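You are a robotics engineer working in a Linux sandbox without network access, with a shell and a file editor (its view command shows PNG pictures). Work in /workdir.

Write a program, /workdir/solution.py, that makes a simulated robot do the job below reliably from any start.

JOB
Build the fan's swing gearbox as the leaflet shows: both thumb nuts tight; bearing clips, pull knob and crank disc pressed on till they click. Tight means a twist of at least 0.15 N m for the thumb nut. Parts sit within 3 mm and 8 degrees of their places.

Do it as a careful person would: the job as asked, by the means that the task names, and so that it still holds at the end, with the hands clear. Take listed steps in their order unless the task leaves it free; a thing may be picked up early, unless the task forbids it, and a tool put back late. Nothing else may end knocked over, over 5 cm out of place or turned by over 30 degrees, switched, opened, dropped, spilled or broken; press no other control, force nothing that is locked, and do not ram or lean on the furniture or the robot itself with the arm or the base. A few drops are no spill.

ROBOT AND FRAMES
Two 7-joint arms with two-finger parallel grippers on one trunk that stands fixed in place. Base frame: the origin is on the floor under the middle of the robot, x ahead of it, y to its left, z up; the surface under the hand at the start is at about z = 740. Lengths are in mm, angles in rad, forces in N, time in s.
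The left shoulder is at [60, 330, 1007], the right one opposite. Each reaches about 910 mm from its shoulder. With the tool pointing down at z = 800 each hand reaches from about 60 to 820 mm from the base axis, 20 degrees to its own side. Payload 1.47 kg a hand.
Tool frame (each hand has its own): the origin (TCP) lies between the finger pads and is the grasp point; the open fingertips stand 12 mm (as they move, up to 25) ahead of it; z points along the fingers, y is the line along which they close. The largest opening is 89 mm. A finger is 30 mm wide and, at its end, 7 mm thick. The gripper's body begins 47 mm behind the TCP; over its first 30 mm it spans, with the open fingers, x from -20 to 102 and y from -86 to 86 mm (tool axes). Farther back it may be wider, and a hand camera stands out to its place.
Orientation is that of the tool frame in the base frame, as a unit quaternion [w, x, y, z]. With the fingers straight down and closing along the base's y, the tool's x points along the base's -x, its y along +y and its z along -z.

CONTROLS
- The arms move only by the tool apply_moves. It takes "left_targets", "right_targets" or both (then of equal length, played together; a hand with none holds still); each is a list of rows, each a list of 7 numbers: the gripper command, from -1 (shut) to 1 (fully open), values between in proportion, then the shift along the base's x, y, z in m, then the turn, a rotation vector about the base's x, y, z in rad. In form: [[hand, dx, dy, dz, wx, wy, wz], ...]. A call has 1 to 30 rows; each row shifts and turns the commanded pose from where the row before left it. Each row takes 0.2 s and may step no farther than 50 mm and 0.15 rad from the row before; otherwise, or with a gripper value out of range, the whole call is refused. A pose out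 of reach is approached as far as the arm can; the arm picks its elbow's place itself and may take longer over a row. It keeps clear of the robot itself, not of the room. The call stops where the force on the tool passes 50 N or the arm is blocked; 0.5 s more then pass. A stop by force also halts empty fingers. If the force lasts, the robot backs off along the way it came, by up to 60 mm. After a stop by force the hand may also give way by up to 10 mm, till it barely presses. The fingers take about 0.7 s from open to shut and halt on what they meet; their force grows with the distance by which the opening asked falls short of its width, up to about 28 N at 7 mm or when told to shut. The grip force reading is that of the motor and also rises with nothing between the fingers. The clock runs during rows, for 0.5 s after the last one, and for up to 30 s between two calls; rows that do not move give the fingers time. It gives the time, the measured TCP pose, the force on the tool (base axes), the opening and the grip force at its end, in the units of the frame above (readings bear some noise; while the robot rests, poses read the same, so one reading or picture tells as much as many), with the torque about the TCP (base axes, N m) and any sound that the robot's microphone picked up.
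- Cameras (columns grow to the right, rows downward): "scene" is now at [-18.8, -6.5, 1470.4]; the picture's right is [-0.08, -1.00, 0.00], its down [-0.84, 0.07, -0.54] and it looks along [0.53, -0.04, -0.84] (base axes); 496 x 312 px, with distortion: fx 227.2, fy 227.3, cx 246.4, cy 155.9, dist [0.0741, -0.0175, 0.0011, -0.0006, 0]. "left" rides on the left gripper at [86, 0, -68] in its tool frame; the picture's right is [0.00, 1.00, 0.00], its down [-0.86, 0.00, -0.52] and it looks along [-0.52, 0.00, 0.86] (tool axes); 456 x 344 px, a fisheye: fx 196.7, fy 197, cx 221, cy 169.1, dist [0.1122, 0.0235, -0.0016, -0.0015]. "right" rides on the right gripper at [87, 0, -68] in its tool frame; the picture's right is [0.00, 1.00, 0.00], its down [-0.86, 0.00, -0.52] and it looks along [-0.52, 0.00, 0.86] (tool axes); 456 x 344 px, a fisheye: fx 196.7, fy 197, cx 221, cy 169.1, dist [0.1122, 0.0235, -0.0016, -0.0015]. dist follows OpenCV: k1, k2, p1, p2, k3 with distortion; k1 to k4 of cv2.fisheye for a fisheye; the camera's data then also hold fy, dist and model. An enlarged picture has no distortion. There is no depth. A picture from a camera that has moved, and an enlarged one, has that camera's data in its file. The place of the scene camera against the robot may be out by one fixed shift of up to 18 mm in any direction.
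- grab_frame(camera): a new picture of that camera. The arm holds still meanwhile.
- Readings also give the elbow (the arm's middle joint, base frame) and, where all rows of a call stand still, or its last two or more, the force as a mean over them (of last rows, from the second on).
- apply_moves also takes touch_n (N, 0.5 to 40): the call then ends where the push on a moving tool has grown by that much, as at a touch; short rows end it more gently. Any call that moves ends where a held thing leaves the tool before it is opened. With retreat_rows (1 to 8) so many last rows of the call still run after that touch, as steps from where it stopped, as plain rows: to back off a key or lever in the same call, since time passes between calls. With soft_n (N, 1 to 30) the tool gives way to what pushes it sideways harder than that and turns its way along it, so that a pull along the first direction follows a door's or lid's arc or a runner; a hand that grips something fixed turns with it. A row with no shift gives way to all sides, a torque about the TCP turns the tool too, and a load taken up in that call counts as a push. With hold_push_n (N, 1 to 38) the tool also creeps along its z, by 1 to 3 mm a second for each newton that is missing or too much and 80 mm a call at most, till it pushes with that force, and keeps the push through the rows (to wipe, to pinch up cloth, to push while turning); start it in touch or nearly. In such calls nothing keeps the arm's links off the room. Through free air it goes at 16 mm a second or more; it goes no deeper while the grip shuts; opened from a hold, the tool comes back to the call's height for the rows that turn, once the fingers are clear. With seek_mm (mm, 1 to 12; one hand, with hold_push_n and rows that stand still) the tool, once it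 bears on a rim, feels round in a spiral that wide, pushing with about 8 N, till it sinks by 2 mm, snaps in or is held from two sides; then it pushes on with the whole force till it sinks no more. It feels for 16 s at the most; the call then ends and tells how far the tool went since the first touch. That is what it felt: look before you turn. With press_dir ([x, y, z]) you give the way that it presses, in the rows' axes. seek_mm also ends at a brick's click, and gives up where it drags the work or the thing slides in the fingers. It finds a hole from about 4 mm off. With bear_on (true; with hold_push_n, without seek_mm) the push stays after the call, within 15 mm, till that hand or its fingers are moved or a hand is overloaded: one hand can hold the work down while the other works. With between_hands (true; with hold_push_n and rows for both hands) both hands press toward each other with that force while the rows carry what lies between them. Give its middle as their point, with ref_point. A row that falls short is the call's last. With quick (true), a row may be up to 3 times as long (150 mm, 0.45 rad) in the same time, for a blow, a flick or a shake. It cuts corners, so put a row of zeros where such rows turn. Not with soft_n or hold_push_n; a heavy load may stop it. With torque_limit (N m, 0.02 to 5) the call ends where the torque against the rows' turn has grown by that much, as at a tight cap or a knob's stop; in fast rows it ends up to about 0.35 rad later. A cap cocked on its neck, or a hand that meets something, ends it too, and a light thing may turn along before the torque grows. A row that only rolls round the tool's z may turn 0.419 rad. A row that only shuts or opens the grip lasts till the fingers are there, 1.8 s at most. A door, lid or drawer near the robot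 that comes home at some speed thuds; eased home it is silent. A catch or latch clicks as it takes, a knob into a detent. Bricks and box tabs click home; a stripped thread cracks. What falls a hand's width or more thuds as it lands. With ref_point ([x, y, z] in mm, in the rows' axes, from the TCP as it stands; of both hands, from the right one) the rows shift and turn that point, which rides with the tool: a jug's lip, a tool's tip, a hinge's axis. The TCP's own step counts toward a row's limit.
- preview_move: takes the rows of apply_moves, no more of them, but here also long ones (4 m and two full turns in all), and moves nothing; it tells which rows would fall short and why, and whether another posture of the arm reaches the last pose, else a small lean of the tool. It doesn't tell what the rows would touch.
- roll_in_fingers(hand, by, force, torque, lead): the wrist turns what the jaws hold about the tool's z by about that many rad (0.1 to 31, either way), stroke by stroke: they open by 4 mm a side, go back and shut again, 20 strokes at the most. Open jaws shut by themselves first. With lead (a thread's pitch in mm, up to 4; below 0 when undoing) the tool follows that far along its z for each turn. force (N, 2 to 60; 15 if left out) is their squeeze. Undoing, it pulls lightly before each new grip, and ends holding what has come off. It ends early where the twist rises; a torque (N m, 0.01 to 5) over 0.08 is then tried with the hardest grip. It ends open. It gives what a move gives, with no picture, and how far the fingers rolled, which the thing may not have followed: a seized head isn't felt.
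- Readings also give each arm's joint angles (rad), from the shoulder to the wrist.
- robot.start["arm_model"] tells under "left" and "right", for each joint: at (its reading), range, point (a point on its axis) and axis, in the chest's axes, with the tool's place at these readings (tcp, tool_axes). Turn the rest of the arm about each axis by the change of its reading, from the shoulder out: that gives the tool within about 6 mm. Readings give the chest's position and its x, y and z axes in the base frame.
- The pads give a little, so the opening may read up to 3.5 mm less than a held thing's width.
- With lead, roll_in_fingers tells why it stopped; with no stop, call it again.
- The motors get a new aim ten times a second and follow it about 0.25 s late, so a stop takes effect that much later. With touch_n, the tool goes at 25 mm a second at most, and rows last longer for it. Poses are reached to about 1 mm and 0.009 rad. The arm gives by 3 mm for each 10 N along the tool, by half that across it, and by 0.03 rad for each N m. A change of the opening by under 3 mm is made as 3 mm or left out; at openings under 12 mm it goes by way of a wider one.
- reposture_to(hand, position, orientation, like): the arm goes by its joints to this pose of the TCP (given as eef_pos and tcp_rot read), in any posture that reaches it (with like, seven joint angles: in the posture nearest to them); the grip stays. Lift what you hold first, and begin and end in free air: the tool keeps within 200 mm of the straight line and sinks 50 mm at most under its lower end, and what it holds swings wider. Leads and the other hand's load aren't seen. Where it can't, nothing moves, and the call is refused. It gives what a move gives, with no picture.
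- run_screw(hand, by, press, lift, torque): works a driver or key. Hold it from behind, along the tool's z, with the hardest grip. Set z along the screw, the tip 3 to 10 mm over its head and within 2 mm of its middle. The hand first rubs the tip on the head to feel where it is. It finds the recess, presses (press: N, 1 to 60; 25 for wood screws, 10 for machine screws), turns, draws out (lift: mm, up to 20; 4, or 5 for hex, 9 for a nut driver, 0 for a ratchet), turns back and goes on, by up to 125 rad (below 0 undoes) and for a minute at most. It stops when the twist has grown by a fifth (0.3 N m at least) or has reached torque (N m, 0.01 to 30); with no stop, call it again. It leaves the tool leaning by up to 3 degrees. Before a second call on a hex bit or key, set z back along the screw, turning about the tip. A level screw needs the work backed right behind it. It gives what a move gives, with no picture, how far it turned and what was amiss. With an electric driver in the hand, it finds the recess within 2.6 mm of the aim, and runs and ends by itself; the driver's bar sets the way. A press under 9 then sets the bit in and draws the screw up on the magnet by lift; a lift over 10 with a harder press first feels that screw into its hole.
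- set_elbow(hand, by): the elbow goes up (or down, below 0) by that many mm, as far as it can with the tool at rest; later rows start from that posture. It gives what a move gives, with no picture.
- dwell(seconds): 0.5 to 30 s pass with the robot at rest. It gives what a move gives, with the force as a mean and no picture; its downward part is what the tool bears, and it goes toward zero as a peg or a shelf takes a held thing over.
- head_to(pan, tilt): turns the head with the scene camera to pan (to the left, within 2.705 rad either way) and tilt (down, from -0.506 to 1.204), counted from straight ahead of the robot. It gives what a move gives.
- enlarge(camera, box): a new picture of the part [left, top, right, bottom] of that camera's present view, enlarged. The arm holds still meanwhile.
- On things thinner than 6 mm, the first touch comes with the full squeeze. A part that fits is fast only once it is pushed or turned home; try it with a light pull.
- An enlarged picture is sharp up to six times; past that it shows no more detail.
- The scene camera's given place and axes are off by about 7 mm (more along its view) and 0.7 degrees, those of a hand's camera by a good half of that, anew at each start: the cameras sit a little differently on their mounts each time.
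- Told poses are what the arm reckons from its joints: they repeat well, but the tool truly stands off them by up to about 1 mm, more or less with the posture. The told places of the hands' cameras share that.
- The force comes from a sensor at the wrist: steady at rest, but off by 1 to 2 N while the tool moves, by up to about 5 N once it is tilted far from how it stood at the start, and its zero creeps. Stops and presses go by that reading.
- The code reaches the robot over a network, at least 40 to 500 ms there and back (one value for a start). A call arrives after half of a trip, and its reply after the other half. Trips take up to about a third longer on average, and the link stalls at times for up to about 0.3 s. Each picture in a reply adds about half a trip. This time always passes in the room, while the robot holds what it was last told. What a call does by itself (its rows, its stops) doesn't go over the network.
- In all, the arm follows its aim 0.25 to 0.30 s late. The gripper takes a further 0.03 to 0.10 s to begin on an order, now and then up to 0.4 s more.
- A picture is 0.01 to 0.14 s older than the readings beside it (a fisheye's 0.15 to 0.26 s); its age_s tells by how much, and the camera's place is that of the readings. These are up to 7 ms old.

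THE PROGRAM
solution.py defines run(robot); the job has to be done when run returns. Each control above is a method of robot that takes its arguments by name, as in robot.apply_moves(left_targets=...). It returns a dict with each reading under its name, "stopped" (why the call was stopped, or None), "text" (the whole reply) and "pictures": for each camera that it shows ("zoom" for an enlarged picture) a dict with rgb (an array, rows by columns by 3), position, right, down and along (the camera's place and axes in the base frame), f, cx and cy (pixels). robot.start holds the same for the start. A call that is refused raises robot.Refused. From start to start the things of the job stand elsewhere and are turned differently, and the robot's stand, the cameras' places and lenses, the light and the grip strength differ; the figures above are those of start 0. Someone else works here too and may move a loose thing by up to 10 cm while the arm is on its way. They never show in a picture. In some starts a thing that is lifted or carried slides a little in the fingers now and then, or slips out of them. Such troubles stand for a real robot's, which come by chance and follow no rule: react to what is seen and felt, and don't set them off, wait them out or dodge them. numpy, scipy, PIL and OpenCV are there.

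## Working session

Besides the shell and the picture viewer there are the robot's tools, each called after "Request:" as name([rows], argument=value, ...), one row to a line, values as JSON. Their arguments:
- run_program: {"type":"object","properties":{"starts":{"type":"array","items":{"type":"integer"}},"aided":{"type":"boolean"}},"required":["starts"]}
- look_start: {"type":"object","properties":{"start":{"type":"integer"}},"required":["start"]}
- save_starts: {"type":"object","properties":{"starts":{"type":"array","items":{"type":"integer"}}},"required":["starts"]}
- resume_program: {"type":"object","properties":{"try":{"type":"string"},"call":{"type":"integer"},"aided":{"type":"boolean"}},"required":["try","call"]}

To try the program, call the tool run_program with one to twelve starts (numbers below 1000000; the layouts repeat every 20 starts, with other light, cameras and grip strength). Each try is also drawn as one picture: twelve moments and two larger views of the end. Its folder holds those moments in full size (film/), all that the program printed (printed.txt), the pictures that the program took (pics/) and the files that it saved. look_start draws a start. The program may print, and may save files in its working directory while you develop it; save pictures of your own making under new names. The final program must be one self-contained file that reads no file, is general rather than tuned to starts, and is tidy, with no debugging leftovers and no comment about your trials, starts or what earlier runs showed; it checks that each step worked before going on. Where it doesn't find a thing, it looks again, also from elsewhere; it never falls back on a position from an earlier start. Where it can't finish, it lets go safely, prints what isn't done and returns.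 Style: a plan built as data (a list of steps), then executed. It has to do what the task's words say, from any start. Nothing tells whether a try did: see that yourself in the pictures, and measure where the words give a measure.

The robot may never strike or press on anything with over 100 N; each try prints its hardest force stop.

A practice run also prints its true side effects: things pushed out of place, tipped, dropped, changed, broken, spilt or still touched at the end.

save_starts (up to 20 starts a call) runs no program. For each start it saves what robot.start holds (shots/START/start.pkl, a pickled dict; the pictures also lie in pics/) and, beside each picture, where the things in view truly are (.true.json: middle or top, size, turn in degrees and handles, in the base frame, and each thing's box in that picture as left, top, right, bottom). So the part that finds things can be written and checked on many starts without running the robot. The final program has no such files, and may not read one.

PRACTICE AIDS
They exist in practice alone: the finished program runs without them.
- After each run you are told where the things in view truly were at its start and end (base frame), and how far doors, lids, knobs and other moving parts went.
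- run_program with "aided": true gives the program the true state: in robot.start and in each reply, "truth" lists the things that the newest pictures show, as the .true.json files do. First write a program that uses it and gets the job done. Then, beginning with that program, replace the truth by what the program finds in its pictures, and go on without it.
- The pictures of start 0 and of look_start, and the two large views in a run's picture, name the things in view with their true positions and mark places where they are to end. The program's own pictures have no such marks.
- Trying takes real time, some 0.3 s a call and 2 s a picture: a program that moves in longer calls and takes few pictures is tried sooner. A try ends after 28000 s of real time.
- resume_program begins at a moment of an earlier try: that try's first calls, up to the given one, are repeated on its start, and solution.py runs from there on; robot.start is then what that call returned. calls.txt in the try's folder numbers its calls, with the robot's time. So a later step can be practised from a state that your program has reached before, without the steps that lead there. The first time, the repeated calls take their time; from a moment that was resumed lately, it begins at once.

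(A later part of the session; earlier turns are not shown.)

```bash
cd /workdir && cat src/d_parts.py
```

```text
# ---------------------------------------------------------------- the parts, the bench and the gripper

TABLE_Z = 740.0
BOARD_Z = 748.0
BOARD_HALF = np.array([175.0, 390.0])
FULL_OPENING = 88.8

# Places along the case, from its middle; the worm's end is the negative one.
WORM_X, CLUTCH_X, IDLER_X, CRANK_X, STUD_X = -46.43, -25.44, -1.68, 25.35, 70.95
BEARING_Y = 19.0


@dataclass(eq=False)
class Grip:
    """Where a part is pinched: across its y axis after a spin about z, on a patch of its side."""
    width: float
    zs: tuple
    half_x: float = 0.0
    spin: float = 0.0


@dataclass(eq=False)
class Kind:
    """A kind of part. Its z axis points up once it is fitted; ups are the axes that can point up at rest."""
    name: str
    colour: str
    shape: Shape
    grips: list = ()
    ups: tuple = (Z,)
    round_about: np.ndarray = None
    same_reversed: bool = True
    same_inverted: bool = False
    number: int = 1
    least_clarity: float = 0.72

    @property
    def grain(self):
        """The finest detail that counts while the part is searched for."""
        toothed = any(solid.rims[:, 6].any() for solid in self.shape.solids)
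        return max(1.1 if toothed else 0.55, self.shape.reach / 40)

    @cached_property
    def symmetries(self):
        return [turn(Z * np.pi * a) @ with_point_at(turn(X * np.pi * b), self.shape.middle, self.shape.middle)
                for a in range(1 + self.same_reversed) for b in range(1 + self.same_inverted)]

    def equivalents(self, pose):
        """Poses that cannot be told from the given one."""
        if self.round_about is not Z:
            return pose @ np.array(self.symmetries)
        return pose @ np.concatenate([end @ SPINS for end in self.symmetries[:1 + self.same_inverted]])

    def lean(self, pose):
        """How far the part is from standing as it will when fitted."""
        return np.arccos(np.clip(abs(pose[2, 2]) if self.same_inverted else pose[2, 2], -1, 1))

    def misfit(self, poses, other):
        """The angle between poses of the part and another one, as far as its symmetry lets it matter."""
        turns = [np.swapaxes(poses[..., :3, :3], -1, -2) @ (other @ same)[:3, :3] for same in self.symmetries]
        if self.round_about is None:
            cosines = (np.trace(turns, axis1=-2, axis2=-1) - 1) / 2
        else:
            cosines = turns @ self.round_about @ self.round_about
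        return np.arccos(np.clip(cosines.max(0), -1, 1))


def bore(height):
    return [(0, 3.85), (0.6, 3.2), (height - 0.6, 3.2), (height, 3.85)]


def stepped(*steps):
    """The outline of stacked cylinders, each given as (top, radius)."""
    feet = [0] + [top for top, _ in steps]
    return [point for foot, (top, radius) in zip(feet, steps) for point in ((foot, radius), (top, radius))]


def gear(*steps):
    return Shape(Lathe(stepped(*steps), [(0, 3.2), (steps[-1][0], 3.2)], [r for _, r in steps if r > 7]))


def axle(length):
    return Shape(Lathe([(0, 2), (1, 3), (length - 1, 3), (length, 2)]))


def mirrored(outline):
    return [(-z, radius) for z, radius in outline[::-1]] + outline


CASE = Kind("gear case", "grey", Shape(
    Slab((-80, 80), (-29.55, 29.55), (0, 6.1), 6),
    Slab((-61, 61), (-29.55, 29.55), (6.1, 14), 6, wall=3.15),
    *[Lathe([(6.1, 6.45), (36.7, 6.45), (36.7, 2.96), (52, 2.96), (53, 1.8)], pose=shift(X * x))
      for x in (-STUD_X, STUD_X)],
    *[Lathe([(6.1, 6.3), (9.67, 6.3)], [(6.1, 3.2), (9, 3.2), (9.67, 3.9)], pose=shift(X * x))
      for x in (CLUTCH_X, IDLER_X, CRANK_X)],
    *[Slab((a * 3.48, a * 5.85), (b * 15.6, b * 22.4), (6.1, 18.75), pose=shift(X * WORM_X))
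      for a in (-1, 1) for b in (-1, 1)]), same_reversed=False, least_clarity=0.6)
WORM = Kind("steel worm", "grey", Shape(Lathe(
    mirrored([(11.5, 5), (11.5, 4.1), (14, 4.1), (14, 3), (22.9, 3), (23.5, 2.4)]),
    toothed=[5], pose=turn(X * 90 * DEG))),
    [Grip(47, (-2, 2), 2), Grip(10, (-0.5, 0.5), 8, 90 * DEG)], round_about=Y, least_clarity=0.54)
CLIP = Kind("bearing clip", "brass", Shape(
    Slab((-4.35, 4.35), (-9.1, 9.1), (4.5, 11.7), spacing=1.2),
    *[Slab((-4.35, 4.35), (a * 6.5, a * 9.15), (0, 4.5), spacing=1.2) for a in (-1, 1)]),
    [Grip(18.6, (2, 11.8), 4.5), Grip(9, (4.5, 11.8), 6, 90 * DEG)], (Z, X, -Z, Y), number=2)
STEEL_AXLE = Kind("long steel axle", "grey", axle(54), [Grip(6, (36, 53))], (Z, X), Z,
                  same_inverted=True, number=2, least_clarity=0.62)
BRASS_AXLE = Kind("short brass axle", "brass", axle(34), [Grip(6, (20, 33))], (Z, X), Z, same_inverted=True)
WHEEL = Kind("white worm wheel", "white", gear((8, 15.6), (17, 7.2)), [Grip(31.2, (0, 8))], (Z, X, -Z), Z)
DOUBLE_GEAR = Kind("yellow double gear", "yellow", gear((8.8, 6.5), (15.8, 16.6), (23.8, 7.2)),
                   [Grip(33.2, (8.8, 15.8))], (Z, X, -Z), Z)
SPACER = Kind("gear spacer", "black", Shape(Lathe(stepped((16.8, 6.5)), bore(16.8))),
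              [Grip(13, (6, 16.8))], (Z, X), Z, same_inverted=True)
RED_GEAR = Kind("large red gear", "red", gear((8, 19.5)), [Grip(39.2, (0, 8))], (Z, X), Z, same_inverted=True)
SLEEVE = Kind("clutch sleeve", "green", Shape(Lathe(stepped((9, 8)), bore(9))),
              [Grip(16, (0, 9))], (Z, X), Z, same_inverted=True)
COVER = Kind("gear cover", "white", Shape(
    Slab((-80, 80), (-29.5, 29.5), (22.7, 26.7), 6),
    Slab((-61, 61), (-29.5, 29.5), (0, 24), 6, wall=3),
    *[Lathe([(26.69, r), (26.7, r)], pose=shift(X * x))
      for x, r in ((-STUD_X, 3.35), (CLUTCH_X, 3.6), (CRANK_X, 3.6), (STUD_X, 3.35))]),
    [Grip(59, (10, 26.7), 10)], (Z, -Z))
NUT = Kind("thumb nut", "brass", Shape(Lathe(stepped((3.8, 6.5), (12.8, 10.65)), bore(12.8))),
           [Grip(22, (3.8, 12.8))], (Z, X, -Z), Z, number=2)
KNOB = Kind("pull knob", "white", Shape(Lathe(
    [(0, 6.5), (15.3, 6.5), (15.3, 8.5), (17.4, 10.5), (26.4, 10.5), (28.9, 8)], [(0, 3.85), (0.6, 3.2), (15, 3.2)])),
    [Grip(21, (17.4, 26.4))], (Z, X, -Z), Z)
CRANK = Kind("crank disc", "black", Shape(
    Lathe(stepped((9.8, 16)), bore(9.8)), Lathe([(9.8, 2.5), (17, 2.5), (17.8, 1.7)], pose=shift(X * 11))),
    [Grip(32, (0, 9.8), spin=15 * DEG * k) for k in range(24)], (Z, X, Y, -X, -Y, -Z), same_reversed=False)
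KINDS = [COVER, RED_GEAR, DOUBLE_GEAR, WHEEL, CRANK, KNOB, NUT, SLEEVE, CLIP, BRASS_AXLE, STEEL_AXLE, WORM, SPACER]

RACK_HOLES = [(110, y, 25) for y in (171, 215, 259)]
BOARD = Kind("work board", "blue", Shape(Slab((-175, 175), (-390, 390), (-8, 0), spacing=15)))
FIXTURES = Kind("board's rack, rests and pegs", "wood", Shape(
    Slab((99, 121), (155, 275), (0, 10), 3),
    *[Slab((x - 3, x + 3), (143, 157), (0, 17)) for x in (-109, -71)],
    *[Lathe(stepped((11, 2.9)), pose=shift([x, y, 0])) for x, y in ((15, 225), (15, 295), (-10, -285))],
    Lathe(stepped((5, 9), (12, 2.8)), pose=shift([-100, -145, 0]))))
LEAFLET = Kind("leaflet", "white", Shape(Slab((0, 2), (-210, 210), (0, 282), pose=turn(Y * 20 * DEG), spacing=10)),
               same_reversed=False)


def tip_reach(opening):
    """How far the fingertips stand ahead of the TCP; the fingers swing on an arc."""
    return np.sqrt(55 ** 2 - (opening / 2 - 8.93) ** 2) - 30.04


@lru_cache(maxsize=200)
def finger_shape(opening):
    gap, tip = opening / 2, tip_reach(opening)
    layers = [(16.6, -0.4, -0.3, 7.2, 4.9), (8, 8.3, 7.2, 13.5, 0)]
    return Shape(*[Slab((-half, half), (tip - 50, tip - back), (side * (gap + inner), side * (gap + outer)),
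                        corner, pose=turn(X * 90 * DEG))
                   for half, back, inner, outer, corner in layers for side in (-1, 1)])


@lru_cache(maxsize=200)
def hand_balls(opening):
    """The hand and wrist as rows of x, y, z and radius in the tool frame; the fingers are points."""
    gap, tip = opening / 2, tip_reach(opening)
    rim = [(x, 0) for x in (1.8, 5.4, 8.4, 10.9)] + [(13.4, 0.65), (15.15, 2.45)]
    rim += [(15.8, back) for back in (4.9, 9, 13, 18, 23, 28, 33, 39)]
    quarter = [(x, gap + out, tip - back, 0) for x, back in rim for out in (0.5, 3.7, 6.93)]
    quarter += [(x, gap + out, tip - back, 0) for x in (2.7, 8)
                for out, back in ((10, 4.2), (13.1, 8.3), (13.1, 14), (13.1, 20), (13.1, 26), (13.1, 32))]
    quarter += [(8, gap + 10, tip - 45, 9), (8, gap + 22, tip - 56, 9), (8, gap + 33, -40, 10), (8, gap + 42, -48, 10),
                (2, 10, -64, 22), (2, 32, -64, 22), (2, 30, -88, 24)]
    balls = [(a * x, b * y, z, r) for x, y, z, r in quarter for a in (-1, 1) for b in (-1, 1)]
    balls += [(0, 0, z, 40) for z in range(-120, -290, -30)]
    balls += [(-38, 0, -98, 24), (0, -45, -162, 14), (90, 0, -82, 21), (65, 0, -102, 15), (48, 0, -115, 15)]
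    return np.array(balls, float)
```

```bash
cd /workdir && cat src/e_vision.py
```

```text
# ---------------------------------------------------------------- seeing

@dataclass(eq=False)
class Thing:
    """A part, or anything else that has a shape, where it was last seen."""
    kind: Kind
    pose: np.ndarray

    @property
    def middle(self):
        return carry(self.pose, self.kind.shape.middle)

    @property
    def points(self):
        return carry(self.pose, self.kind.shape.points)

    @property
    def lowest(self):
        return self.points[:, 2].min()

    def moved(self, by):
        return Thing(self.kind, by @ self.pose)

    def turned(self, by):
        """The thing turned about its middle."""
        return self.moved(with_point_at(by, self.middle, self.middle))

    def set_at(self, place):
        """The thing with its middle over a place, and its lowest point level with it."""
        return self.moved(shift(place - np.r_[self.middle[:2], self.lowest]))

    def distance(self, points, limit):
        return self.kind.shape.distance(carry(inverse(self.pose), points), limit)

    def hides(self, points, eye):
        back = inverse(self.pose)
        return self.kind.shape.hides(carry(back, points), carry(back, eye))


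BOARD_BLUE = np.array([0.79, 1.0, 1.23])
FAINT_EDGE = 0.03
TOOTH_BLUR = 1.1


def ramp(values, zero, one):
    return np.clip((values - zero) / (one - zero), 0, 1)


def likeness(rgb, colour):
    """How well each pixel fits a colour, from 0 to 1."""
    red, green, blue = np.moveaxis(np.log(rgb + 6), -1, 0)
    warmth, lime, light = red - blue, green - (red + blue) / 2, rgb[..., 1]
    neutral = ramp(warmth, -0.26, -0.12) * ramp(warmth, 0.44, 0.3) * ramp(np.abs(lime), 0.2, 0.1)
    yellow = ramp(lime, 0.11, 0.2) * ramp(warmth, 0.1, 0.4)
    return {
        "blue": lambda: ramp(warmth, -0.1, -0.22) * ramp(light, 20, 40),
        "green": lambda: ramp(lime - 0.4 * np.maximum(warmth, 0), 0.12, 0.3),
        "red": lambda: ramp(lime, -0.05, -0.18) * ramp(warmth, 0.1, 0.4),
        "yellow": lambda: yellow,
        "brass": lambda: np.maximum(yellow, 0.7 * ramp(light, 225, 250)),
        "white": lambda: neutral * ramp(light, 40, 110),
        "grey": lambda: neutral * ramp(light, 25, 55),
        "black": lambda: np.maximum(neutral * ramp(light, 150, 100), ramp(light, 45, 25)),
    }[colour]()


def sample(image, pixels):
    """The image's values at a two-dimensional array of pixel positions; zero outside."""
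    return cv2.remap(image, pixels.astype(np.float32), None, cv2.INTER_LINEAR)


def edge_tensor(rgb, blur):
    """For each pixel its squared relative contrast, as a vector at twice the gradient's angle and as a number."""
    smooth = cv2.GaussianBlur(rgb, (0, 0), blur)
    dx, dy = cv2.Sobel(smooth, -1, 1, 0), cv2.Sobel(smooth, -1, 0, 1)
    xx, xy, yy = [cv2.transform(product, np.ones((1, 3))) for product in (dx * dx, dx * dy, dy * dy)]
    light = cv2.GaussianBlur(smooth[..., 1], (0, 0), 3 * blur) + 50
    return np.dstack([xx - yy, 2 * xy, xx + yy]) * ((blur ** 2 + 1) / 64 / light[..., None] ** 2)


def doubled(normals):
    return np.c_[normals[:, 0] ** 2 - normals[:, 1] ** 2, 2 * normals[:, 0] * normals[:, 1]]


def camera_pose(picture):
    return shift(picture["position"]) @ turn(rotvec(np.column_stack([picture[k] for k in ("right", "down", "along")])))


class View:
    """A picture without distortion, the pose of the camera that took it, and the things that may block its sight."""

    def __init__(self, picture, correction=np.eye(4), gains=1.0, screens=()):
        self.rgb = (picture["rgb"] * gains).astype(np.float32)
        self.focal = picture["f"]
        self.centre = np.array([picture["cx"], picture["cy"]])
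        self.size = np.array(self.rgb.shape[1::-1])
        self.pose = camera_pose(picture) @ correction
        self.eye = self.pose[:3, 3]
        self.screens = list(screens)
        self.emphasis = (1, 1)
        self.maps = {}

    def project(self, points):
        local = (points - self.eye) @ self.pose[:3, :3]
        return self.centre + self.focal * local[..., :2] / np.maximum(local[..., 2:], 1)

    def on_level(self, pixels, z):
        """Where the rays of pixels come to a height."""
        rays = (pixels - self.centre) / self.focal @ self.pose[:3, :2].T + self.pose[:3, 2]
        return self.eye + rays * (z - self.eye[2]) / np.minimum(rays[..., 2:], -1e-3)

    def scale(self, point):
        """Pixels for each mm at a point."""
        return self.focal / max((point - self.eye) @ self.pose[:3, 2], 30)

    def shows(self, points, margin=3):
        pixels = self.project(points)
        return ((pixels > margin) & (pixels < self.size - margin)).all(-1)

    def map(self, function, argument):
        """A function of the whole picture, worked out once."""
        if (function, argument) not in self.maps:
            self.maps[function, argument] = function(self.rgb, argument)
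        return self.maps[function, argument]

    def features(self, colour, zoom):
        """The picture shrunk by zoom, as edge directions and likeness to a colour."""
        smooth = cv2.GaussianBlur(np.dstack([self.rgb, self.map(likeness, colour)]), (0, 0), 0.45 / zoom)
        small = cv2.warpAffine(smooth, np.eye(2, 3) * zoom, (self.size * zoom).astype(int).tolist())
        tensor = edge_tensor(small[..., :3], 0.6)
        return np.dstack([tensor[..., :2] / (tensor[..., 2:] + (2 * FAINT_EDGE) ** 2), small[..., 3]])

    def silhouette(self, thing):
        body = np.zeros(self.size[::-1], np.uint8)
        for hull in thing.kind.shape.hulls:
            corners = np.clip(self.project(carry(thing.pose, hull)), -2000, 2000)
            cv2.fillConvexPoly(body, cv2.convexHull(np.round(corners).astype(np.int32)), 1)
        return body


class Outline:
    """Those edges of a thing that a view should show. On the silhouette the normals point outward."""

    def __init__(self, view, thing):
        self.view = view
        self.colour = thing.kind.colour
        self.scale = view.scale(thing.middle)
        rows = thing.kind.shape.edges(carry(inverse(thing.pose), view.eye))
        points = carry(thing.pose, rows[:, :3])
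        keep = np.flatnonzero(view.shows(points))
        for screen in [thing] + view.screens:
            keep = keep[~screen.hides(points[keep], view.eye)]
        self.points, self.soft = points[keep], rows[keep, 6] > 0
        self.pixels = view.project(self.points)
        along = view.project(self.points + 0.1 * rows[keep, 3:6] @ thing.pose[:3, :3].T) - self.pixels
        self.normals = unit(along[:, ::-1] * [-1, 1])
        self.lengths = 10 * norm(along) / self.scale * norm(self.normals * view.emphasis)
        self.outer = np.zeros(len(keep), bool)
        if len(keep):
            before, behind = self.across(view.silhouette(thing), np.outer(1.6 + 0.7 * self.scale * self.soft, [-1, 1])).T
            self.normals[behind > before] *= -1
            self.outer = behind != before

    def across(self, image, steps):
        return sample(image, self.pixels[:, None] + self.normals[:, None] * steps[..., None])

    def edges(self, reach):
        """The edges met along each normal within a reach in mm: their offsets, their strengths from 0 to 1,
        and how far the part's colour ends at them."""
        stride = max(0.7, reach * self.scale / 25)
        steps = np.arange(-int(reach * self.scale / stride) - 3, int(reach * self.scale / stride) + 4) * stride
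        tensor = self.across(self.view.map(edge_tensor, 1), steps)
        if self.soft.any():
            blurred = self.view.map(edge_tensor, max(1, round(TOOTH_BLUR * self.scale)))
            tensor[self.soft] = self.across(blurred, steps)[self.soft]
        along_normal = (tensor[..., :2] * doubled(self.normals)[:, None]).sum(2)
        contrast = np.sqrt(np.maximum(along_normal - 0.3 * tensor[..., 2], 0))
        before, at, after = contrast[:, :-2], contrast[:, 1:-1], contrast[:, 2:]
        peak = (at > before) & (at >= after)
        offsets = steps[1:-1] + peak * stride / 2 * (after - before) / np.maximum(2 * at - before - after, 1e-9)
        apart = 1 + self.scale * (0.5 + 0.7 * self.soft[:, None])
        inside, outside = [self.across(self.view.map(likeness, self.colour), offsets + side * apart) for side in (-1, 1)]
        return offsets / self.scale, peak * at ** 2 / (at ** 2 + FAINT_EDGE ** 2), inside - outside

    def slack(self):
        """How far an edge may lie off its stroke, in mm."""
        return (0.2 + 0.7 / self.scale + 0.4 * self.soft)[:, None]


def evidence(thing, views):
    """The share of the thing's edges that the views show, that of its silhouette's colour, and the edges' length."""
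    sums = np.array([0, 5.0, 0, 5.0])
    for outline in (Outline(view, thing) for view in views):
        if len(outline.points):
            offsets, strengths, contrast = outline.edges(1.5)
            met = (strengths * np.exp(-0.5 * (offsets / outline.slack()) ** 2)).max(1)
            rim = outline.lengths * outline.outer
            sums += met @ outline.lengths, outline.lengths.sum(), contrast[:, offsets.shape[1] // 2] @ rim, rim.sum()
    return sums[0] / sums[1], sums[2] / sums[3], sums[1]


def refine(thing, views, spread, reach, axes=np.eye(4)):
    """The thing moved so that its outline lies on the edges found within reach (mm) of it.

    spread is how far it may be expected to shift along the three axes, and to turn about them.
    """
    frame = with_point_at(axes, 0 * X, thing.middle)
    local = inverse(frame) @ thing.pose
    moved = np.zeros(6)
    for span in sorted({reach, max(reach / 2, 1), 1}, reverse=True):
        rows = []
        for outline in (Outline(view, thing) for view in views):
            if len(outline.points):
                moves = outline.view.project(outline.points + 0.01 * frame[:3, :3].T[:, None]) - outline.pixels
                slopes = (moves * outline.normals).sum(2).T / (0.01 * outline.scale)
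                slopes = np.c_[slopes, np.cross(carry(inverse(frame), outline.points), slopes)] * spread
                offsets, strengths, contrast = outline.edges(span + 0.3)
                strengths[outline.outer] *= 0.4 + 2 * np.maximum(contrast[outline.outer], 0)
                rows.append((slopes, offsets, strengths, outline.slack(), outline.lengths[:, None]))
        step = np.zeros(6)
        for blur in span * np.geomspace(0.5, 0.1, 5):
            matrix, pull = np.eye(6), -moved
            for slopes, offsets, strengths, slack, lengths in rows:
                misses = offsets - (slopes @ step)[:, None]
                shares = strengths * np.exp(-0.5 * misses ** 2 / (blur ** 2 + 0.6 * slack ** 2))
                shares *= 0.5 * lengths / ((shares.sum(1, keepdims=True) + 0.2) * slack ** 2)
                matrix += slopes.T * shares.sum(1) @ slopes
                pull += slopes.T @ (shares * offsets).sum(1)
            step = np.linalg.solve(matrix, pull)
        moved += step
        frame = frame @ shift((step * spread)[:3]) @ turn((step * spread)[3:])
        thing = Thing(thing.kind, frame @ local)
    return thing


def stencil(outline, zoom):
    """Weights for the edge directions and the colour along an outline in its view shrunk by zoom, and their corner."""
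    pixels = outline.pixels * zoom
    corner = np.floor(pixels.min(0)) - 3
    weights = np.zeros((*(pixels.max(0) - corner + 4).astype(int)[::-1], 3), np.float32)

    def add(layers, side, values):
        np.add.at(weights[..., layers], tuple(np.round(pixels - corner + side * outline.normals).astype(int).T[::-1]), values)
    add(slice(2), 0, doubled(outline.normals) * outline.lengths[:, None])
    add(2, -1.6, outline.lengths * outline.outer)
    add(2, 1.6, -outline.lengths * outline.outer)
    return weights, corner


def search(kind, views, poses, offsets, grain):
    """Scores each pose at the best of the offsets. Gives (score, thing) pairs, the best first."""
    middle = Thing(kind, poses[0]).middle
    layers = []
    for view in views:
        zoom = min(1.0, 1 / (grain * view.scale(middle)))
        shifts = np.round((view.project(middle + offsets) - view.project(middle)) * zoom).astype(int)
        layers.append((view, zoom, view.features(kind.colour, zoom), shifts.min(0), shifts - shifts.min(0)))
    found = []
    for pose in poses:
        total, length = np.zeros(len(offsets)), 20
        for view, zoom, features, first, shifts in layers:
            outline = Outline(view, Thing(kind, pose))
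            if len(outline.points):
                weights, corner = stencil(outline, zoom)
                size = (weights.shape[1::-1] + shifts.max(0)).tolist()
                window = cv2.warpAffine(features, np.c_[np.eye(2), -corner - first], size, flags=cv2.INTER_NEAREST)
                total += cv2.matchTemplate(window, weights, cv2.TM_CCORR)[shifts[:, 1], shifts[:, 0]]
                length += outline.lengths.sum()
        found.append((total.max() / length ** 0.5, Thing(kind, shift(offsets[total.argmax()]) @ pose)))
    return sorted(found, key=lambda pair: -pair[0])


@lru_cache(maxsize=None)
def stances(kind, leaning):
    """The ways a part can be turned when it lies flat, or, if leaning, at all."""
    spacing = 26 * DEG if leaning else min(18 * DEG, 4.5 / kind.shape.reach ** 0.9)
    ups = list(kind.ups)
    if leaning:
        ups += list(unit(grid((3, 3, 3), 1) + 1e-3))
    kept = np.zeros((0, 4, 4))
    for up, yaw in itertools.product(ups, np.linspace(0, 2 * np.pi, 2 * int(np.pi / spacing), endpoint=False)):
        pose = turn(Z * yaw) @ swing(up, Z)
        if (kind.misfit(kept, pose) > 0.9 * spacing).all():
            kept = np.r_[kept, [pose]]
    return kept


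def merit(thing, views):
    """How well the views bear a thing out: the more edges the better, where it is there at all."""
    edges, colour, length = evidence(thing, views)
    return (edges + 0.5 * colour - 0.4) * length ** 0.5


def borne_out(thing, views, strictness=1.0):
    edges, colour, _ = evidence(thing, views)
    return colour > 0.25 * strictness and edges + 0.5 * colour > thing.kind.least_clarity * strictness


def settled(thing, views):
    """The ways to take a fit, each with its likelihood: as leaning, and as lying flat if it nearly does."""
    up = max((thing.pose[:3, :3] @ same[:3, :3] @ up for same in thing.kind.symmetries for up in thing.kind.ups),
             key=lambda axis: axis[2])
    if angle_between(up, Z) * thing.kind.shape.reach > 2:
        yield 0.85, thing
    if angle_between(up, Z) < 13 * DEG:
        thing, rise = thing.turned(swing(up, Z)), 2
        for level in (TABLE_Z, BOARD_Z):
            if abs(thing.lowest - level) < 3.5:
                thing, rise = thing.moved(shift(Z * (level - thing.lowest))), 0.02
        yield (1 - 0.05 * (thing.kind.lean(thing.pose) > 0.1) - 0.04 * rise,
               refine(thing, views, [2, 2, rise, 0, 0, 0.1], 1 + 2 * thing.kind.grain))


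def squared_up(thing):
    """A round part turned about its own axis so that its x or z axis points up as far as it can."""
    axis = thing.kind.round_about
    if axis is None or abs(thing.pose[2, :3] @ axis) > 0.9999:
        return thing
    up = thing.pose[2, :3]
    return Thing(thing.kind, thing.pose @ turn(Z * heading(up) if axis[2] else Y * np.arctan2(up[0], up[2])))


def locate(kind, views, place, radius, highest, possible):
    """The best possible fit of a loose part near a place, with its merit; highest is how high its foot may be."""
    best = 0, None
    level = (TABLE_Z + highest) / 2
    for leaning, again in ((False, False), (False, True), (True, False))[:2 + (kind.shape.reach < 40)]:
        centre, span = (best[1].middle, radius / 2) if again and best[1] else (place, radius)
        offsets = grid((span, span, highest - level + 2), 1.2 * kind.grain)
        poses = [Thing(kind, stance).set_at(np.r_[centre[:2], level]).pose for stance in stances(kind, leaning)]
        ranked = [thing for _, thing in search(kind, views, poses, offsets, kind.grain)]
        ranked = list(itertools.islice(filter(possible, ranked), 40))
        for start in ranked[:4] + [thing for thing in ranked[4:] if thing.pose[2, 2] > 0.85][:2]:
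            free = squared_up(refine(start, views, [3, 3, 3, 0.2, 0.2, 0.2], 3 * kind.grain))
            ways = [*settled(free, views), *([] if leaning else settled(start, views))]
            best = max([best] + [(odds * merit(fit, views), fit) for odds, fit in ways if possible(fit)],
                       key=lambda pair: pair[0])
    return best


def track(thing, views, radius, spread=(2, 2, 0, 0, 0, 0.1)):
    """A thing found again where it was or, if that fits clearly better, after a slide of up to radius."""
    stayed = refine(thing, views, spread, 2)
    grain = thing.kind.grain
    start = search(thing.kind, views, [thing.pose], grid((radius, radius, 0), grain / 1.5), grain)[0][1]
    if norm(start.middle - stayed.middle) < grain + 0.5:
        return stayed
    slid = refine(start, views, spread, 2.5 * grain)
    return slid if 0.82 * merit(slid, views) > merit(stayed, views) else stayed


def in_fingers(held, view, pads):
    """A held part fitted as it was or, if that fits clearly better, after a slide and a turn between the pads.

    One view cannot tell how far away the part is, so it is only moved across the line of sight.
    """
    view.emphasis = (0.15, 1)
    ray = (held.middle - view.eye) @ pads[:3, :3]
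    axes = pads @ turn(Y * np.arctan2(ray[0], ray[2]))
    stayed = refine(held, [view], [0.5, 0.1, 0, 0, 0.002, 0], 1.5, axes)
    poses = [pads @ turn(Y * pitch) @ inverse(pads) @ held.pose for pitch in np.arange(-30, 31, 3) * DEG]
    poses = [held.pose] + [pose for pose in poses if held.kind.misfit(pose, held.pose) > DEG]
    ranked = search(held.kind, [view], poses, np.outer(np.arange(-6, 14, 0.5), pads[:3, 2]), held.kind.grain)
    slid = [refine(start, [view], [1, 0.1, 0, 0, 0.05, 0], 1.5, axes) for _, start in ranked[:3]]
    return max([stayed] + slid, key=lambda fit: evidence(fit, [view])[0] + 0.17 * (fit is stayed))
```

```bash
cd /workdir && cat src/f_hand.py src/g_bench.py src/h_plan.py
```

```text
# ---------------------------------------------------------------- cameras and hands

class Camera:
    """One of the robot's cameras, with what has been learned about its mounting and its colour cast."""

    def __init__(self, robot, name):
        self.robot = robot
        self.name = name
        self.lens = robot.start["pictures"][name]
        self.correction = np.eye(4)
        self.gains = np.ones(3)

    def look(self, pose, point, size, screens=()):
        """An enlarged view, size mm wide, of a point; pose is the camera's as the robot tells it."""
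        lens = self.lens
        matrix = np.array([[lens["f"], 0, lens["cx"]], [0, lens["fy"], lens["cy"]], [0, 0, 1]])
        rim = carry(inverse(pose @ self.correction), point) + size / 2 * np.array([-X, -Y, X, Y])
        project = cv2.fisheye.projectPoints if lens["model"] == "fisheye" else cv2.projectPoints
        pixels = project(rim[None], 0 * X, 0 * X, matrix, np.array(lens["dist"], float))[0].reshape(4, 2)
        limits = np.array(lens["rgb"].shape[1::-1])
        first = np.clip(pixels.min(0), 0, limits - 30)
        box = np.r_[first, np.clip(pixels.max(0), first + 30, limits)].tolist()
        picture = self.robot.enlarge(camera=self.name, box=box)["pictures"]["zoom"]
        return View(picture, self.correction, self.gains, screens)

    def balance(self, view):
        """Takes out the colour cast, by the board's blue in a view."""
        blue = view.rgb[(view.rgb[..., 2] > 1.15 * view.rgb[..., 0]) & (view.rgb[..., 1] > 50)]
        if len(blue) > 2000:
            self.gains = self.gains * BOARD_BLUE / np.median(blue / blue[:, 1:2], 0)


def line(start, end, stride, sweep=None):
    """Poses from start (left out) to end, in a straight line; sweep is the turn about the vertical."""
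    if sweep is None:
        sweep = wrap(yaw_of(end) - yaw_of(start))
    lean = rotvec(inverse(start) @ turn(-Z * sweep) @ end)
    way = end[:3, 3] - start[:3, 3]
    count = 1 + int(max(norm(way) / stride, (abs(sweep) + norm(lean)) / 0.145))
    return [with_point_at(turn(Z * sweep * s) @ start @ turn(lean * s), 0 * X, start[:3, 3] + way * s)
            for s in np.arange(1, count + 1) / count]


def gap_between(a, b):
    """How far apart two tool poses are, a turn counted as the way of a point 50 mm off."""
    return max(norm(a[:3, 3] - b[:3, 3]), 50 * norm(rotvec(inverse(a) @ b)))


class Hand:
    """Moves one hand and keeps its latest readings. load is what it holds, in the tool's frame."""

    def __init__(self, robot, side, sounds):
        self.robot = robot
        self.side = side
        self.shoulder = carry(MIRROR[side], SHOULDER)
        self.parking = MIRROR[side] @ shift([380, -560, 1020]) @ attitude(1.2) @ MIRROR[side]
        self.sounds = sounds
        self.note(robot.start)
        self.easy_joints = self.joints
        self.aim = self.pose
        self.grip = self.opening
        self.load = self.slipped = None
        self.camera = Camera(robot, side)
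        self.mount = inverse(self.pose) @ camera_pose(self.camera.lens)

    def note(self, reply):
        def reading(name):
            return np.array(reply[f"{self.side}_{name}"], float)
        self.pose = shift(reading("eef_pos")) @ turn(Rotation.from_quat(np.roll(reading("tcp_rot"), -1)).as_rotvec())
        self.opening = float(reading("opening"))
        self.force = reading("ft_force")
        self.torque = reading("ft_torque")
        self.joints = reading("joint angles")
        self.sounds += [row for row in reply["text"].splitlines() if row.startswith("heard")]
        return reply

    def look(self, point, size, screens=()):
        fingers = Thing(Kind("fingers", "black", finger_shape(round(self.opening, 1))), self.pose)
        return self.camera.look(self.pose @ self.mount, point, size, [fingers, *screens])

    def follow(self, path, **options):
        """Moves through the poses, one row each. Returns why it was stopped, or None."""
        for first in range(0, len(path), 30):
            poses = [self.aim] + path[first:first + 30]
            grip = np.clip(2 * self.grip / FULL_OPENING - 1, -1, 1)
            rows = [np.r_[grip, (b[:3, 3] - a[:3, 3]) / 1000, rotvec(b @ inverse(a))].tolist()
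                    for a, b in zip(poses, poses[1:])]
            stopped = self.note(self.robot.apply_moves(**{f"{self.side}_targets": rows}, **options))["stopped"]
            self.aim = self.pose if stopped else poses[-1]
            if self.load and self.opening < self.grip + 1.5:
                self.slipped, self.load = self.load, None
                raise Setback(f"the {self.slipped.kind.name} slipped from the fingers")
            if stopped:
                return stopped
        return None

    def open_to(self, opening):
        if abs(opening - self.grip) > 0.3:
            self.grip = opening
            self.follow([self.aim] * 2)

    def move(self, path):
        """Moves through free air. True if the tool ends where it should."""
        goal = path[-1]
        for attempt in range(4):
            stopped = self.follow(path + [goal])
            if stopped:
                raise Setback(f"the {self.side} hand was stopped: {stopped}")
            miss = gap_between(self.pose, goal)
            if miss < 0.9 + 0.5 * attempt:
                return True
            if miss > 4:
                self.note(self.robot.set_elbow(hand=self.side, by=200))
            elif attempt == 0:
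                self.follow([goal] * 2)
            self.aim = self.pose
            path = line(self.aim, goal, 20)
        return False

    def untangle(self):
        """Takes the hand high up and aside, and there brings the arm into an easy posture by its joints."""
        above = with_point_at(self.aim, 0 * X, [*self.aim[:2, 3], self.parking[2, 3]])
        self.follow(line(self.aim, above, 30) + line(above, with_point_at(above, 0 * X, self.parking[:3, 3]), 30))
        orientation = np.roll(Rotation.from_matrix(self.parking[:3, :3]).as_quat(), 1)
        self.note(self.robot.reposture_to(hand=self.side, position=self.parking[:3, 3].tolist(),
                                          orientation=orientation.tolist(), like=self.easy_joints.tolist()))
        self.aim = self.pose

    def feel_to(self, goal, touch=3.0, stride=4.0):
        """Moves slowly in a straight line till it touches something. True if it did."""
        return self.follow(line(self.aim, goal, stride), touch_n=touch) is not None

    def sweep_to(self, goal):
        """The turn about the vertical that leads to the goal without winding up the wrist."""
        swing_round = wrap(heading(goal[:3, 3] - self.shoulder) - heading(self.pose[:3, 3] - self.shoulder))
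        likely = swing_round + MIRROR[self.side][1, 1] * (self.joints[6] - posture(self.side, goal)[1])
        return likely + wrap(yaw_of(goal) - yaw_of(self.aim) - likely)


# ---------------------------------------------------------------- what is known of the table

class Bench:
    """Where everything was last seen. The fitted parts are kept by seat, in the case's frame."""

    def __init__(self, board, leaflet, case):
        self.board = board
        self.leaflet = leaflet
        self.gearbox = case
        self.fitted = {}
        self.loose = []

    @property
    def fixtures(self):
        return Thing(FIXTURES, self.board.pose)

    def standing(self, without=None):
        """The things on the board."""
        return [thing for thing in [self.fixtures, self.gearbox] + self.loose if thing is not without]

    def near(self, place, radius, without=None):
        return [thing for thing in self.standing(without) if thing.distance(place[None], radius)[0] < radius]

    def forget(self, thing):
        self.loose = [other for other in self.loose if other is not thing]

    def has_room(self, thing):
        """Whether a part can be where it seems to be, with all else that is known."""
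        core = carry(thing.pose, thing.kind.shape.core)
        return all((other.distance(core, 0) < 0).mean() < 0.25 for other in self.standing(thing) + [self.board])

    def tallest(self):
        return max(BOARD_Z + 56, self.gearbox.points[:, 2].max())

    def on_table(self, points):
        """Which points lie where a loose part can: on the board, or on the table round it."""
        x, y, _ = np.moveaxis(carry(inverse(self.board.pose), points), -1, 0)
        behind, along, _ = np.moveaxis(carry(inverse(self.leaflet.pose), points), -1, 0)
        return (x > -202) & (x < 300) & (y > -407) & (y < 475) & ((behind < -8) | (np.abs(along) > 225))

    def record(self, seat, part):
        """Notes the part that sits in a seat, or None, and so what the gearbox looks like."""
        self.fitted.pop(seat, None)
        if part:
            self.fitted[seat] = part.moved(inverse(self.gearbox.pose))
        solids = list(CASE.shape.solids)
        for thing in self.fitted.values():
            for solid in map(copy.copy, thing.kind.shape.solids):
                solid.pose = thing.pose @ solid.pose
                solids.append(solid)
        self.gearbox.kind = replace(CASE, name="gearbox", shape=Shape(*solids))

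    def clearance(self, balls, poses, without=None, limit=4.0):
        """For each pose of a set of balls, how far they stay from everything, counted up to the limit."""
        poses = np.reshape(poses, (-1, 4, 4))
        least = np.full(len(poses), float(limit))
        points = balls[balls[:, 3] == 0]
        for group in (points[::11], balls[balls[:, 3] > 0], points):
            free = least > 0
            if not len(group) or not free.any():
                continue
            centres = group[:, :3] @ np.swapaxes(poses[free, :3, :3], 1, 2) + poses[free, None, :3, 3]
            far = limit + group[:, 3].max()
            gaps = np.minimum(centres[..., 2] - TABLE_Z, self.leaflet.distance(centres, far + 7) - 7)
            low = centres[..., 2] - group[:, 3] < self.tallest() + limit
            if low.any():
                lows = centres[low]
                middle, radius = (lows.min(0) + lows.max(0)) / 2, norm(np.ptp(lows, axis=0)) / 2 + far
                things = [self.board] + self.near(middle, radius, without)
                gaps[low] = np.min([gaps[low]] + [thing.distance(lows, far) for thing in things], 0)
            least[free] = np.minimum(least[free], (gaps - group[:, 3]).min(-1))
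        return least

    def free_spots(self, place, room):
        """Three places on the board with about so much room round them, and not far from a place."""
        spots = carry(self.board.pose, grid((120, 340, 0), 20))
        gaps = np.min([thing.distance(spots + Z * 3, room) for thing in self.standing()], 0)
        border = (BOARD_HALF - np.abs(carry(inverse(self.board.pose), spots)[:, :2])).min(1)
        chosen = []
        for spot in spots[np.argsort(norm(spots - place) / 12 - np.minimum(gaps, border))]:
            if all(norm(spot - other) > 100 for other in chosen):
                chosen.append(spot)
        return chosen[:3]


def overview(robot):
    """The board, the leaflet and the case as the scene camera shows them."""
    camera = Camera(robot, "scene")
    for pan, tilt in ((0, 0.9), (0, 1.15), (0.35, 0.8), (-0.35, 0.8)):
        robot.head_to(pan=pan, tilt=tilt)
        pose = camera_pose(robot.grab_frame(camera="scene")["pictures"]["scene"])
        view = camera.look(pose, carry(pose, Z * 900), 1500)
        blue = cv2.morphologyEx((view.map(likeness, "blue") > 0.3).astype(np.uint8), cv2.MORPH_OPEN, np.ones((3, 3)))
        patches = cv2.findContours(blue, cv2.RETR_EXTERNAL, cv2.CHAIN_APPROX_SIMPLE)[0]
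        if not patches:
            continue
        rim = view.on_level(max(patches, key=cv2.contourArea)[:, 0], BOARD_Z)
        middle = np.r_[cv2.minAreaRect(rim[:, :2].astype(np.float32))[0], BOARD_Z]
        camera.balance(view)
        view = camera.look(pose, middle + [90, 0, 60], 950)
        board = loose_fit(Thing(BOARD, shift(middle)), view, np.arange(-15, 16, 3) * DEG, 40, 5.0)
        leaflet = Thing(LEAFLET, board.pose @ shift([250, 0, TABLE_Z - BOARD_Z]))
        leaflet = level_fit(leaflet, view, np.arange(-24, 25, 2) * DEG, 100, 5.0)
        if min(evidence(board, [view])[0], evidence(leaflet, [view])[0]) < 0.3:
            continue
        for y in (0, -200, 200):
            case = Thing(CASE, board.pose @ shift(Y * y))
            view = camera.look(pose, case.middle, 400)
            case = level_fit(case, view, np.arange(0, 360, 5) * DEG, 130, 2.0)
            if borne_out(case, [view]):
                level = shift([*board.pose[:2, 3], BOARD_Z]) @ turn(Z * heading(board.pose[:3, 0])) @ inverse(board.pose)
                return Bench(board.moved(level), leaflet.moved(level), case.moved(level))
    raise CannotFinish("the board, the leaflet and the gear case are not all in sight")


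def level_fit(thing, view, yaws, radius, grain):
    """A thing found in a view after a slide and a turn on the surface that it stands on."""
    for _ in range(2):
        offsets = grid((radius, radius, 0), grain / 2) @ thing.pose[:3, :3].T
        thing = search(thing.kind, [view], [thing.pose @ turn(Z * yaw) for yaw in yaws], offsets, grain)[0][1]
        radius = 5 * grain
    return refine(thing, [view], [5, 5, 0, 0, 0, 0.1], 2 * grain, thing.pose)


def loose_fit(thing, view, yaws, radius, grain):
    """A thing as it appears to a camera whose place is known only roughly."""
    ray = unit(thing.middle - view.eye)
    depths = np.linspace(-0.8, 0.8, 11) * radius
    for coarseness in (2.5, 1):
        poses = [shift(ray * depth) @ thing.pose @ turn(Z * yaw) for depth in depths for yaw in yaws]
        offsets = grid((radius, radius, 0), coarseness * grain / 2) @ view.pose[:3, :3].T
        ranked = search(thing.kind, [view], poses, offsets, coarseness * grain)
        thing, radius, yaws, depths = ranked[0][1], 4 * grain, np.array([-1, 0, 1]) * DEG, depths[2:-2]
    spread = [5 * grain] * 3 + [0.02] * 3
    thing = max((refine(thing, [view], spread, 3 * grain) for _, thing in ranked[:5]), key=lambda fit: merit(fit, [view]))
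    return refine(thing, [view], spread, grain)


def hand_eye(views, cases):
    """The camera's correction and the case's pose that explain how the case appeared, and the misfit in pixels."""
    points = CASE.shape.points[::25]
    guess = shift([*cases[0].pose[:2, 3], BOARD_Z]) @ turn(Z * heading(cases[0].pose[:3, 0]))
    spread = np.r_[[5] * 3, [0.01] * 3, 50, 50, 0.3, 0.002, 0.002, 0.5, [0.2] * 3 * len(views)]

    def unpack(values):
        rows = (values * spread).reshape(-1, 3)
        return shift(rows[0]) @ turn(rows[1]), guess @ shift(rows[2]) @ turn(rows[3]), rows[4:]

    def misses(values):
        correction, case, slips = unpack(values)
        found = [values]
        for view, seen, slip in zip(views, cases, slips):
            appears = view.pose @ inverse(view.pose @ correction) @ shift(slip) @ case
            found.append((view.project(carry(appears, points)) - view.project(carry(seen.pose, points))).ravel())
        return np.concatenate(found)
    solution = least_squares(misses, 0 * spread)
    return *unpack(solution.x)[:2], solution.fun[len(spread):].std()


def sightings(bench, kind, views):
    """Places where the views show a patch of the kind's colour that no known thing explains, the likeliest first."""
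    found = []
    for view in views:
        pixels = np.dstack(np.meshgrid(*map(np.arange, view.size)))
        scale = view.scale(view.on_level(view.size / 2, BOARD_Z))
        known = sum(view.silhouette(thing) for thing in bench.standing() + [bench.leaflet] + view.screens[:1])
        free = (cv2.dilate(known, np.ones((int(5 * scale),) * 2)) == 0) & bench.on_table(view.on_level(pixels, TABLE_Z))
        patches = cv2.morphologyEx(view.map(likeness, kind.colour) * free, cv2.MORPH_OPEN, np.ones((int(2.5 * scale),) * 2))
        patches = cv2.GaussianBlur(patches, (0, 0), 0.5 * kind.shape.reach * scale)
        peaks = (patches >= cv2.dilate(patches, np.ones((15, 15)))) & (patches > 0.06)
        found += zip(patches[peaks], view.on_level(pixels[peaks], BOARD_Z + 0.25 * kind.shape.reach + 2))
    places = [carry(bench.board.pose, hole) for hole in RACK_HOLES if kind in (STEEL_AXLE, BRASS_AXLE)]
    for _, place in sorted(found, key=lambda pair: -pair[0]):
        if all(norm(place - other) > kind.shape.reach for other in places):
            places.append(place)
    return places


# ---------------------------------------------------------------- choosing grips

COST_LIMIT = 22.0
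RELEASE_GAP = 5.0


@dataclass
class Grasp:
    """A way to pick a part up: the part's pose as it is taken to be, and the tool's pose in the part's frame."""
    cost: float = COST_LIMIT
    hand: Hand = None
    part: np.ndarray = None
    hold: np.ndarray = None
    width: float = 0.0
    opening: float = 0.0


@lru_cache(maxsize=None)
def pad_holds(width, zs, half_x, pitch):
    """Tool poses, pitched about the closing line, whose pads bear on a patch of a part, and how poorly they do."""
    patch = np.array(list(itertools.product(np.linspace(-half_x, half_x, 9), [0], np.linspace(*zs, 15))))
    tool = shift(patch.mean(0)) @ attitude(0, pitch)
    tips = grid((12, 0, 14), 1) * [1.5, 0, 1]
    x, _, z = np.moveaxis(carry(inverse(tool), patch) - tips[:, None], -1, 0)
    inside = 4.9 - corner_distance(np.abs(x) - 10.9, z + 4.9)
    weights = ramp(inside, 0, 1.5) + 1e-9
    weights /= weights.sum(1, keepdims=True)
    length = np.sqrt(12 * np.abs(weights @ np.square(patch).sum(1) - np.square(weights @ patch).sum(1)))
    depth = inside.max(1)
    firm = (depth > 1.5) & (length > 2.2)
    holds = np.array([tool @ shift(tip - Z * tip_reach(width)) for tip in tips[firm]])
    return holds, 5 / length[firm] + 4 / depth[firm] + np.square(tips[firm] / [20, 1, 30]).sum(1)


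@lru_cache(maxsize=None)
def working_balls(width, opening):
    """The room that the hand needs to shut from an opening to a width."""
    shut, wide = hand_balls(width), hand_balls(opening)
    return np.r_[shut[shut[:, 3] == 0], wide + np.outer(wide[:, 3] > 0, [0, 0, 0, 3])]


def leaning_cost(tools):
    tilt, roll = tilt_of(tools) / DEG, np.arcsin(np.minimum(np.abs(tools[..., 2, 1]), 1)) / DEG
    return np.where((tilt > -33) & (tilt < 62) & (roll < 35), (tilt / 45) ** 2 + (roll / 12) ** 2, np.inf)


def rate_holds(bench, side, targets, holds, costs, balls, limit, slack, without=None):
    """For each hold, its cost with the part at the best of the targets, and that target's pose.

    targets is a pair of poses and their own costs. Holds that cost over the limit, or slack more than the best, get inf.
    """
    poses, rough = targets[0], targets[1] + leaning_cost(targets[0] @ holds[0])
    best, chosen = np.full(len(holds), np.inf), np.zeros(len(holds), int)
    for index in np.argsort(rough):
        bar = np.minimum(best, min(limit, best.min() + slack)) - 0.05
        if (costs + rough[index] >= bar).all():
            break
        total = costs + rough[index] + 0.6 * posture(side, poses[index] @ holds[costs.argmin()])[0]
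        hopeful = np.flatnonzero(total < bar)
        gaps = bench.clearance(balls, poses[index] @ holds[hopeful], without)
        total = total[hopeful] + 2 / np.maximum(gaps, 1e-3) - 0.5
        better = (total < bar[hopeful]) & (gaps > 0.3)
        best[hopeful[better]], chosen[hopeful[better]] = total[better], index
    return best, poses[chosen]


def choose_grasp(bench, hands, thing, goals, failed, limit=COST_LIMIT):
    """The best way to pick a thing up so that it can be put at one of the goals; failed lists tool poses to shun."""
    starts = thing.kind.equivalents(thing.pose)
    families = []
    for grip, pitch in itertools.product(thing.kind.grips, np.arange(-180, 180, 7.5) * DEG):
        holds, costs = pad_holds(grip.width, grip.zs, grip.half_x, pitch)
        hold = turn(Z * grip.spin) @ holds[costs.argmin()]
        shunned = np.array([sum(1.5 * (gap_between(tool, other) < 20) for other in failed) for tool in starts @ hold])
        bound = costs.min() + leaning_cost(starts @ hold).min() + (goals[1] + leaning_cost(goals[0] @ hold)).min()
        families += [(bound + extra, grip, grip.width + gap, holds, costs + extra, shunned)
                     for gap, extra in ((14, 0), (7, 1))]
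    best = Grasp(limit)
    for bound, grip, opening, holds, costs, shunned in sorted(families, key=lambda family: family[0]):
        holds = turn(Z * grip.spin) @ holds
        for hand in hands if bound < best.cost - 0.6 else ():
            picked, parts = rate_holds(bench, hand.side, (starts, shunned), holds, costs,
                                       working_balls(grip.width, opening), best.cost, 5, thing)
            placed, _ = rate_holds(bench, hand.side, goals, holds, picked,
                                   working_balls(grip.width, grip.width + RELEASE_GAP), best.cost, 0, thing)
            index = placed.argmin()
            if placed[index] < best.cost:
                best = Grasp(placed[index], hand, parts[index], holds[index], grip.width, opening)
    return best


def choose_goal(bench, hand, goals):
    """The goal that a hand gets its load to most easily; it may have to let go a little above it."""
    balls = working_balls(round(hand.opening), round(hand.opening) + RELEASE_GAP)
    for lift in (0, 1.5, 3):
        cost, poses = rate_holds(bench, hand.side, (shift(Z * lift) @ goals[0], goals[1]),
                                 inverse(hand.load.pose)[None], np.zeros(1), balls, COST_LIMIT, 0)
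        if cost[0] < COST_LIMIT:
            return shift(-Z * lift) @ poses[0]
    raise Setback(f"the {hand.load.kind.name} cannot be put there as it is held")


def resting_goals(bench, kind, place):
    """Poses on free spots of the board from which a part settles upright or, at a cost, on its side or head."""
    poses, costs = [], []
    for spot, up in itertools.product(bench.free_spots(place, kind.shape.reach + 60), kind.ups):
        thing = Thing(kind, turn(Y * np.pi) if up[2] < 0 else swing(up, Z)).set_at(0 * X)
        feet = thing.points[thing.points[:, 2] < 0.3]
        tipping = [(np.cross(Z, way), np.arctan2((feet @ way).max(), thing.middle[2])) for way in (X, -X, Y, -Y)]
        if up is Z and max(angle for _, angle in tipping) < 15 * DEG:
            continue
        leans = [(0, thing)] + [(2 * share, thing.turned(turn(axis * angle * share)).set_at(0 * X))
                                for axis, angle in tipping if angle > 15 * DEG for share in (0.25, 0.5)]
        for there in shift(spot) @ SPINS:
            onward = 0 if up is Z else 8 - 4 * up[2] + min(3, strain_to_right(kind, there @ thing.pose))
            poses += [there @ leaning.pose for _, leaning in leans]
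            costs += [onward + cost for cost, _ in leans]
    ends = kind.symmetries if kind.round_about is not Z else kind.symmetries[::1 + kind.same_inverted]
    return np.concatenate([np.array(poses) @ end for end in ends]), np.tile(costs, len(ends))


def strain_to_right(kind, pose):
    """How hard it is for either arm to take a lying part so that it can stand it up."""
    tools = [pose @ same @ turn(Z * grip.spin) @ attitude(0, 67 * DEG) for same in kind.symmetries for grip in kind.grips]
    return min([posture(side, tool)[0] for tool in tools if leaning_cost(tool) < 1 for side in MIRROR], default=np.inf)
```

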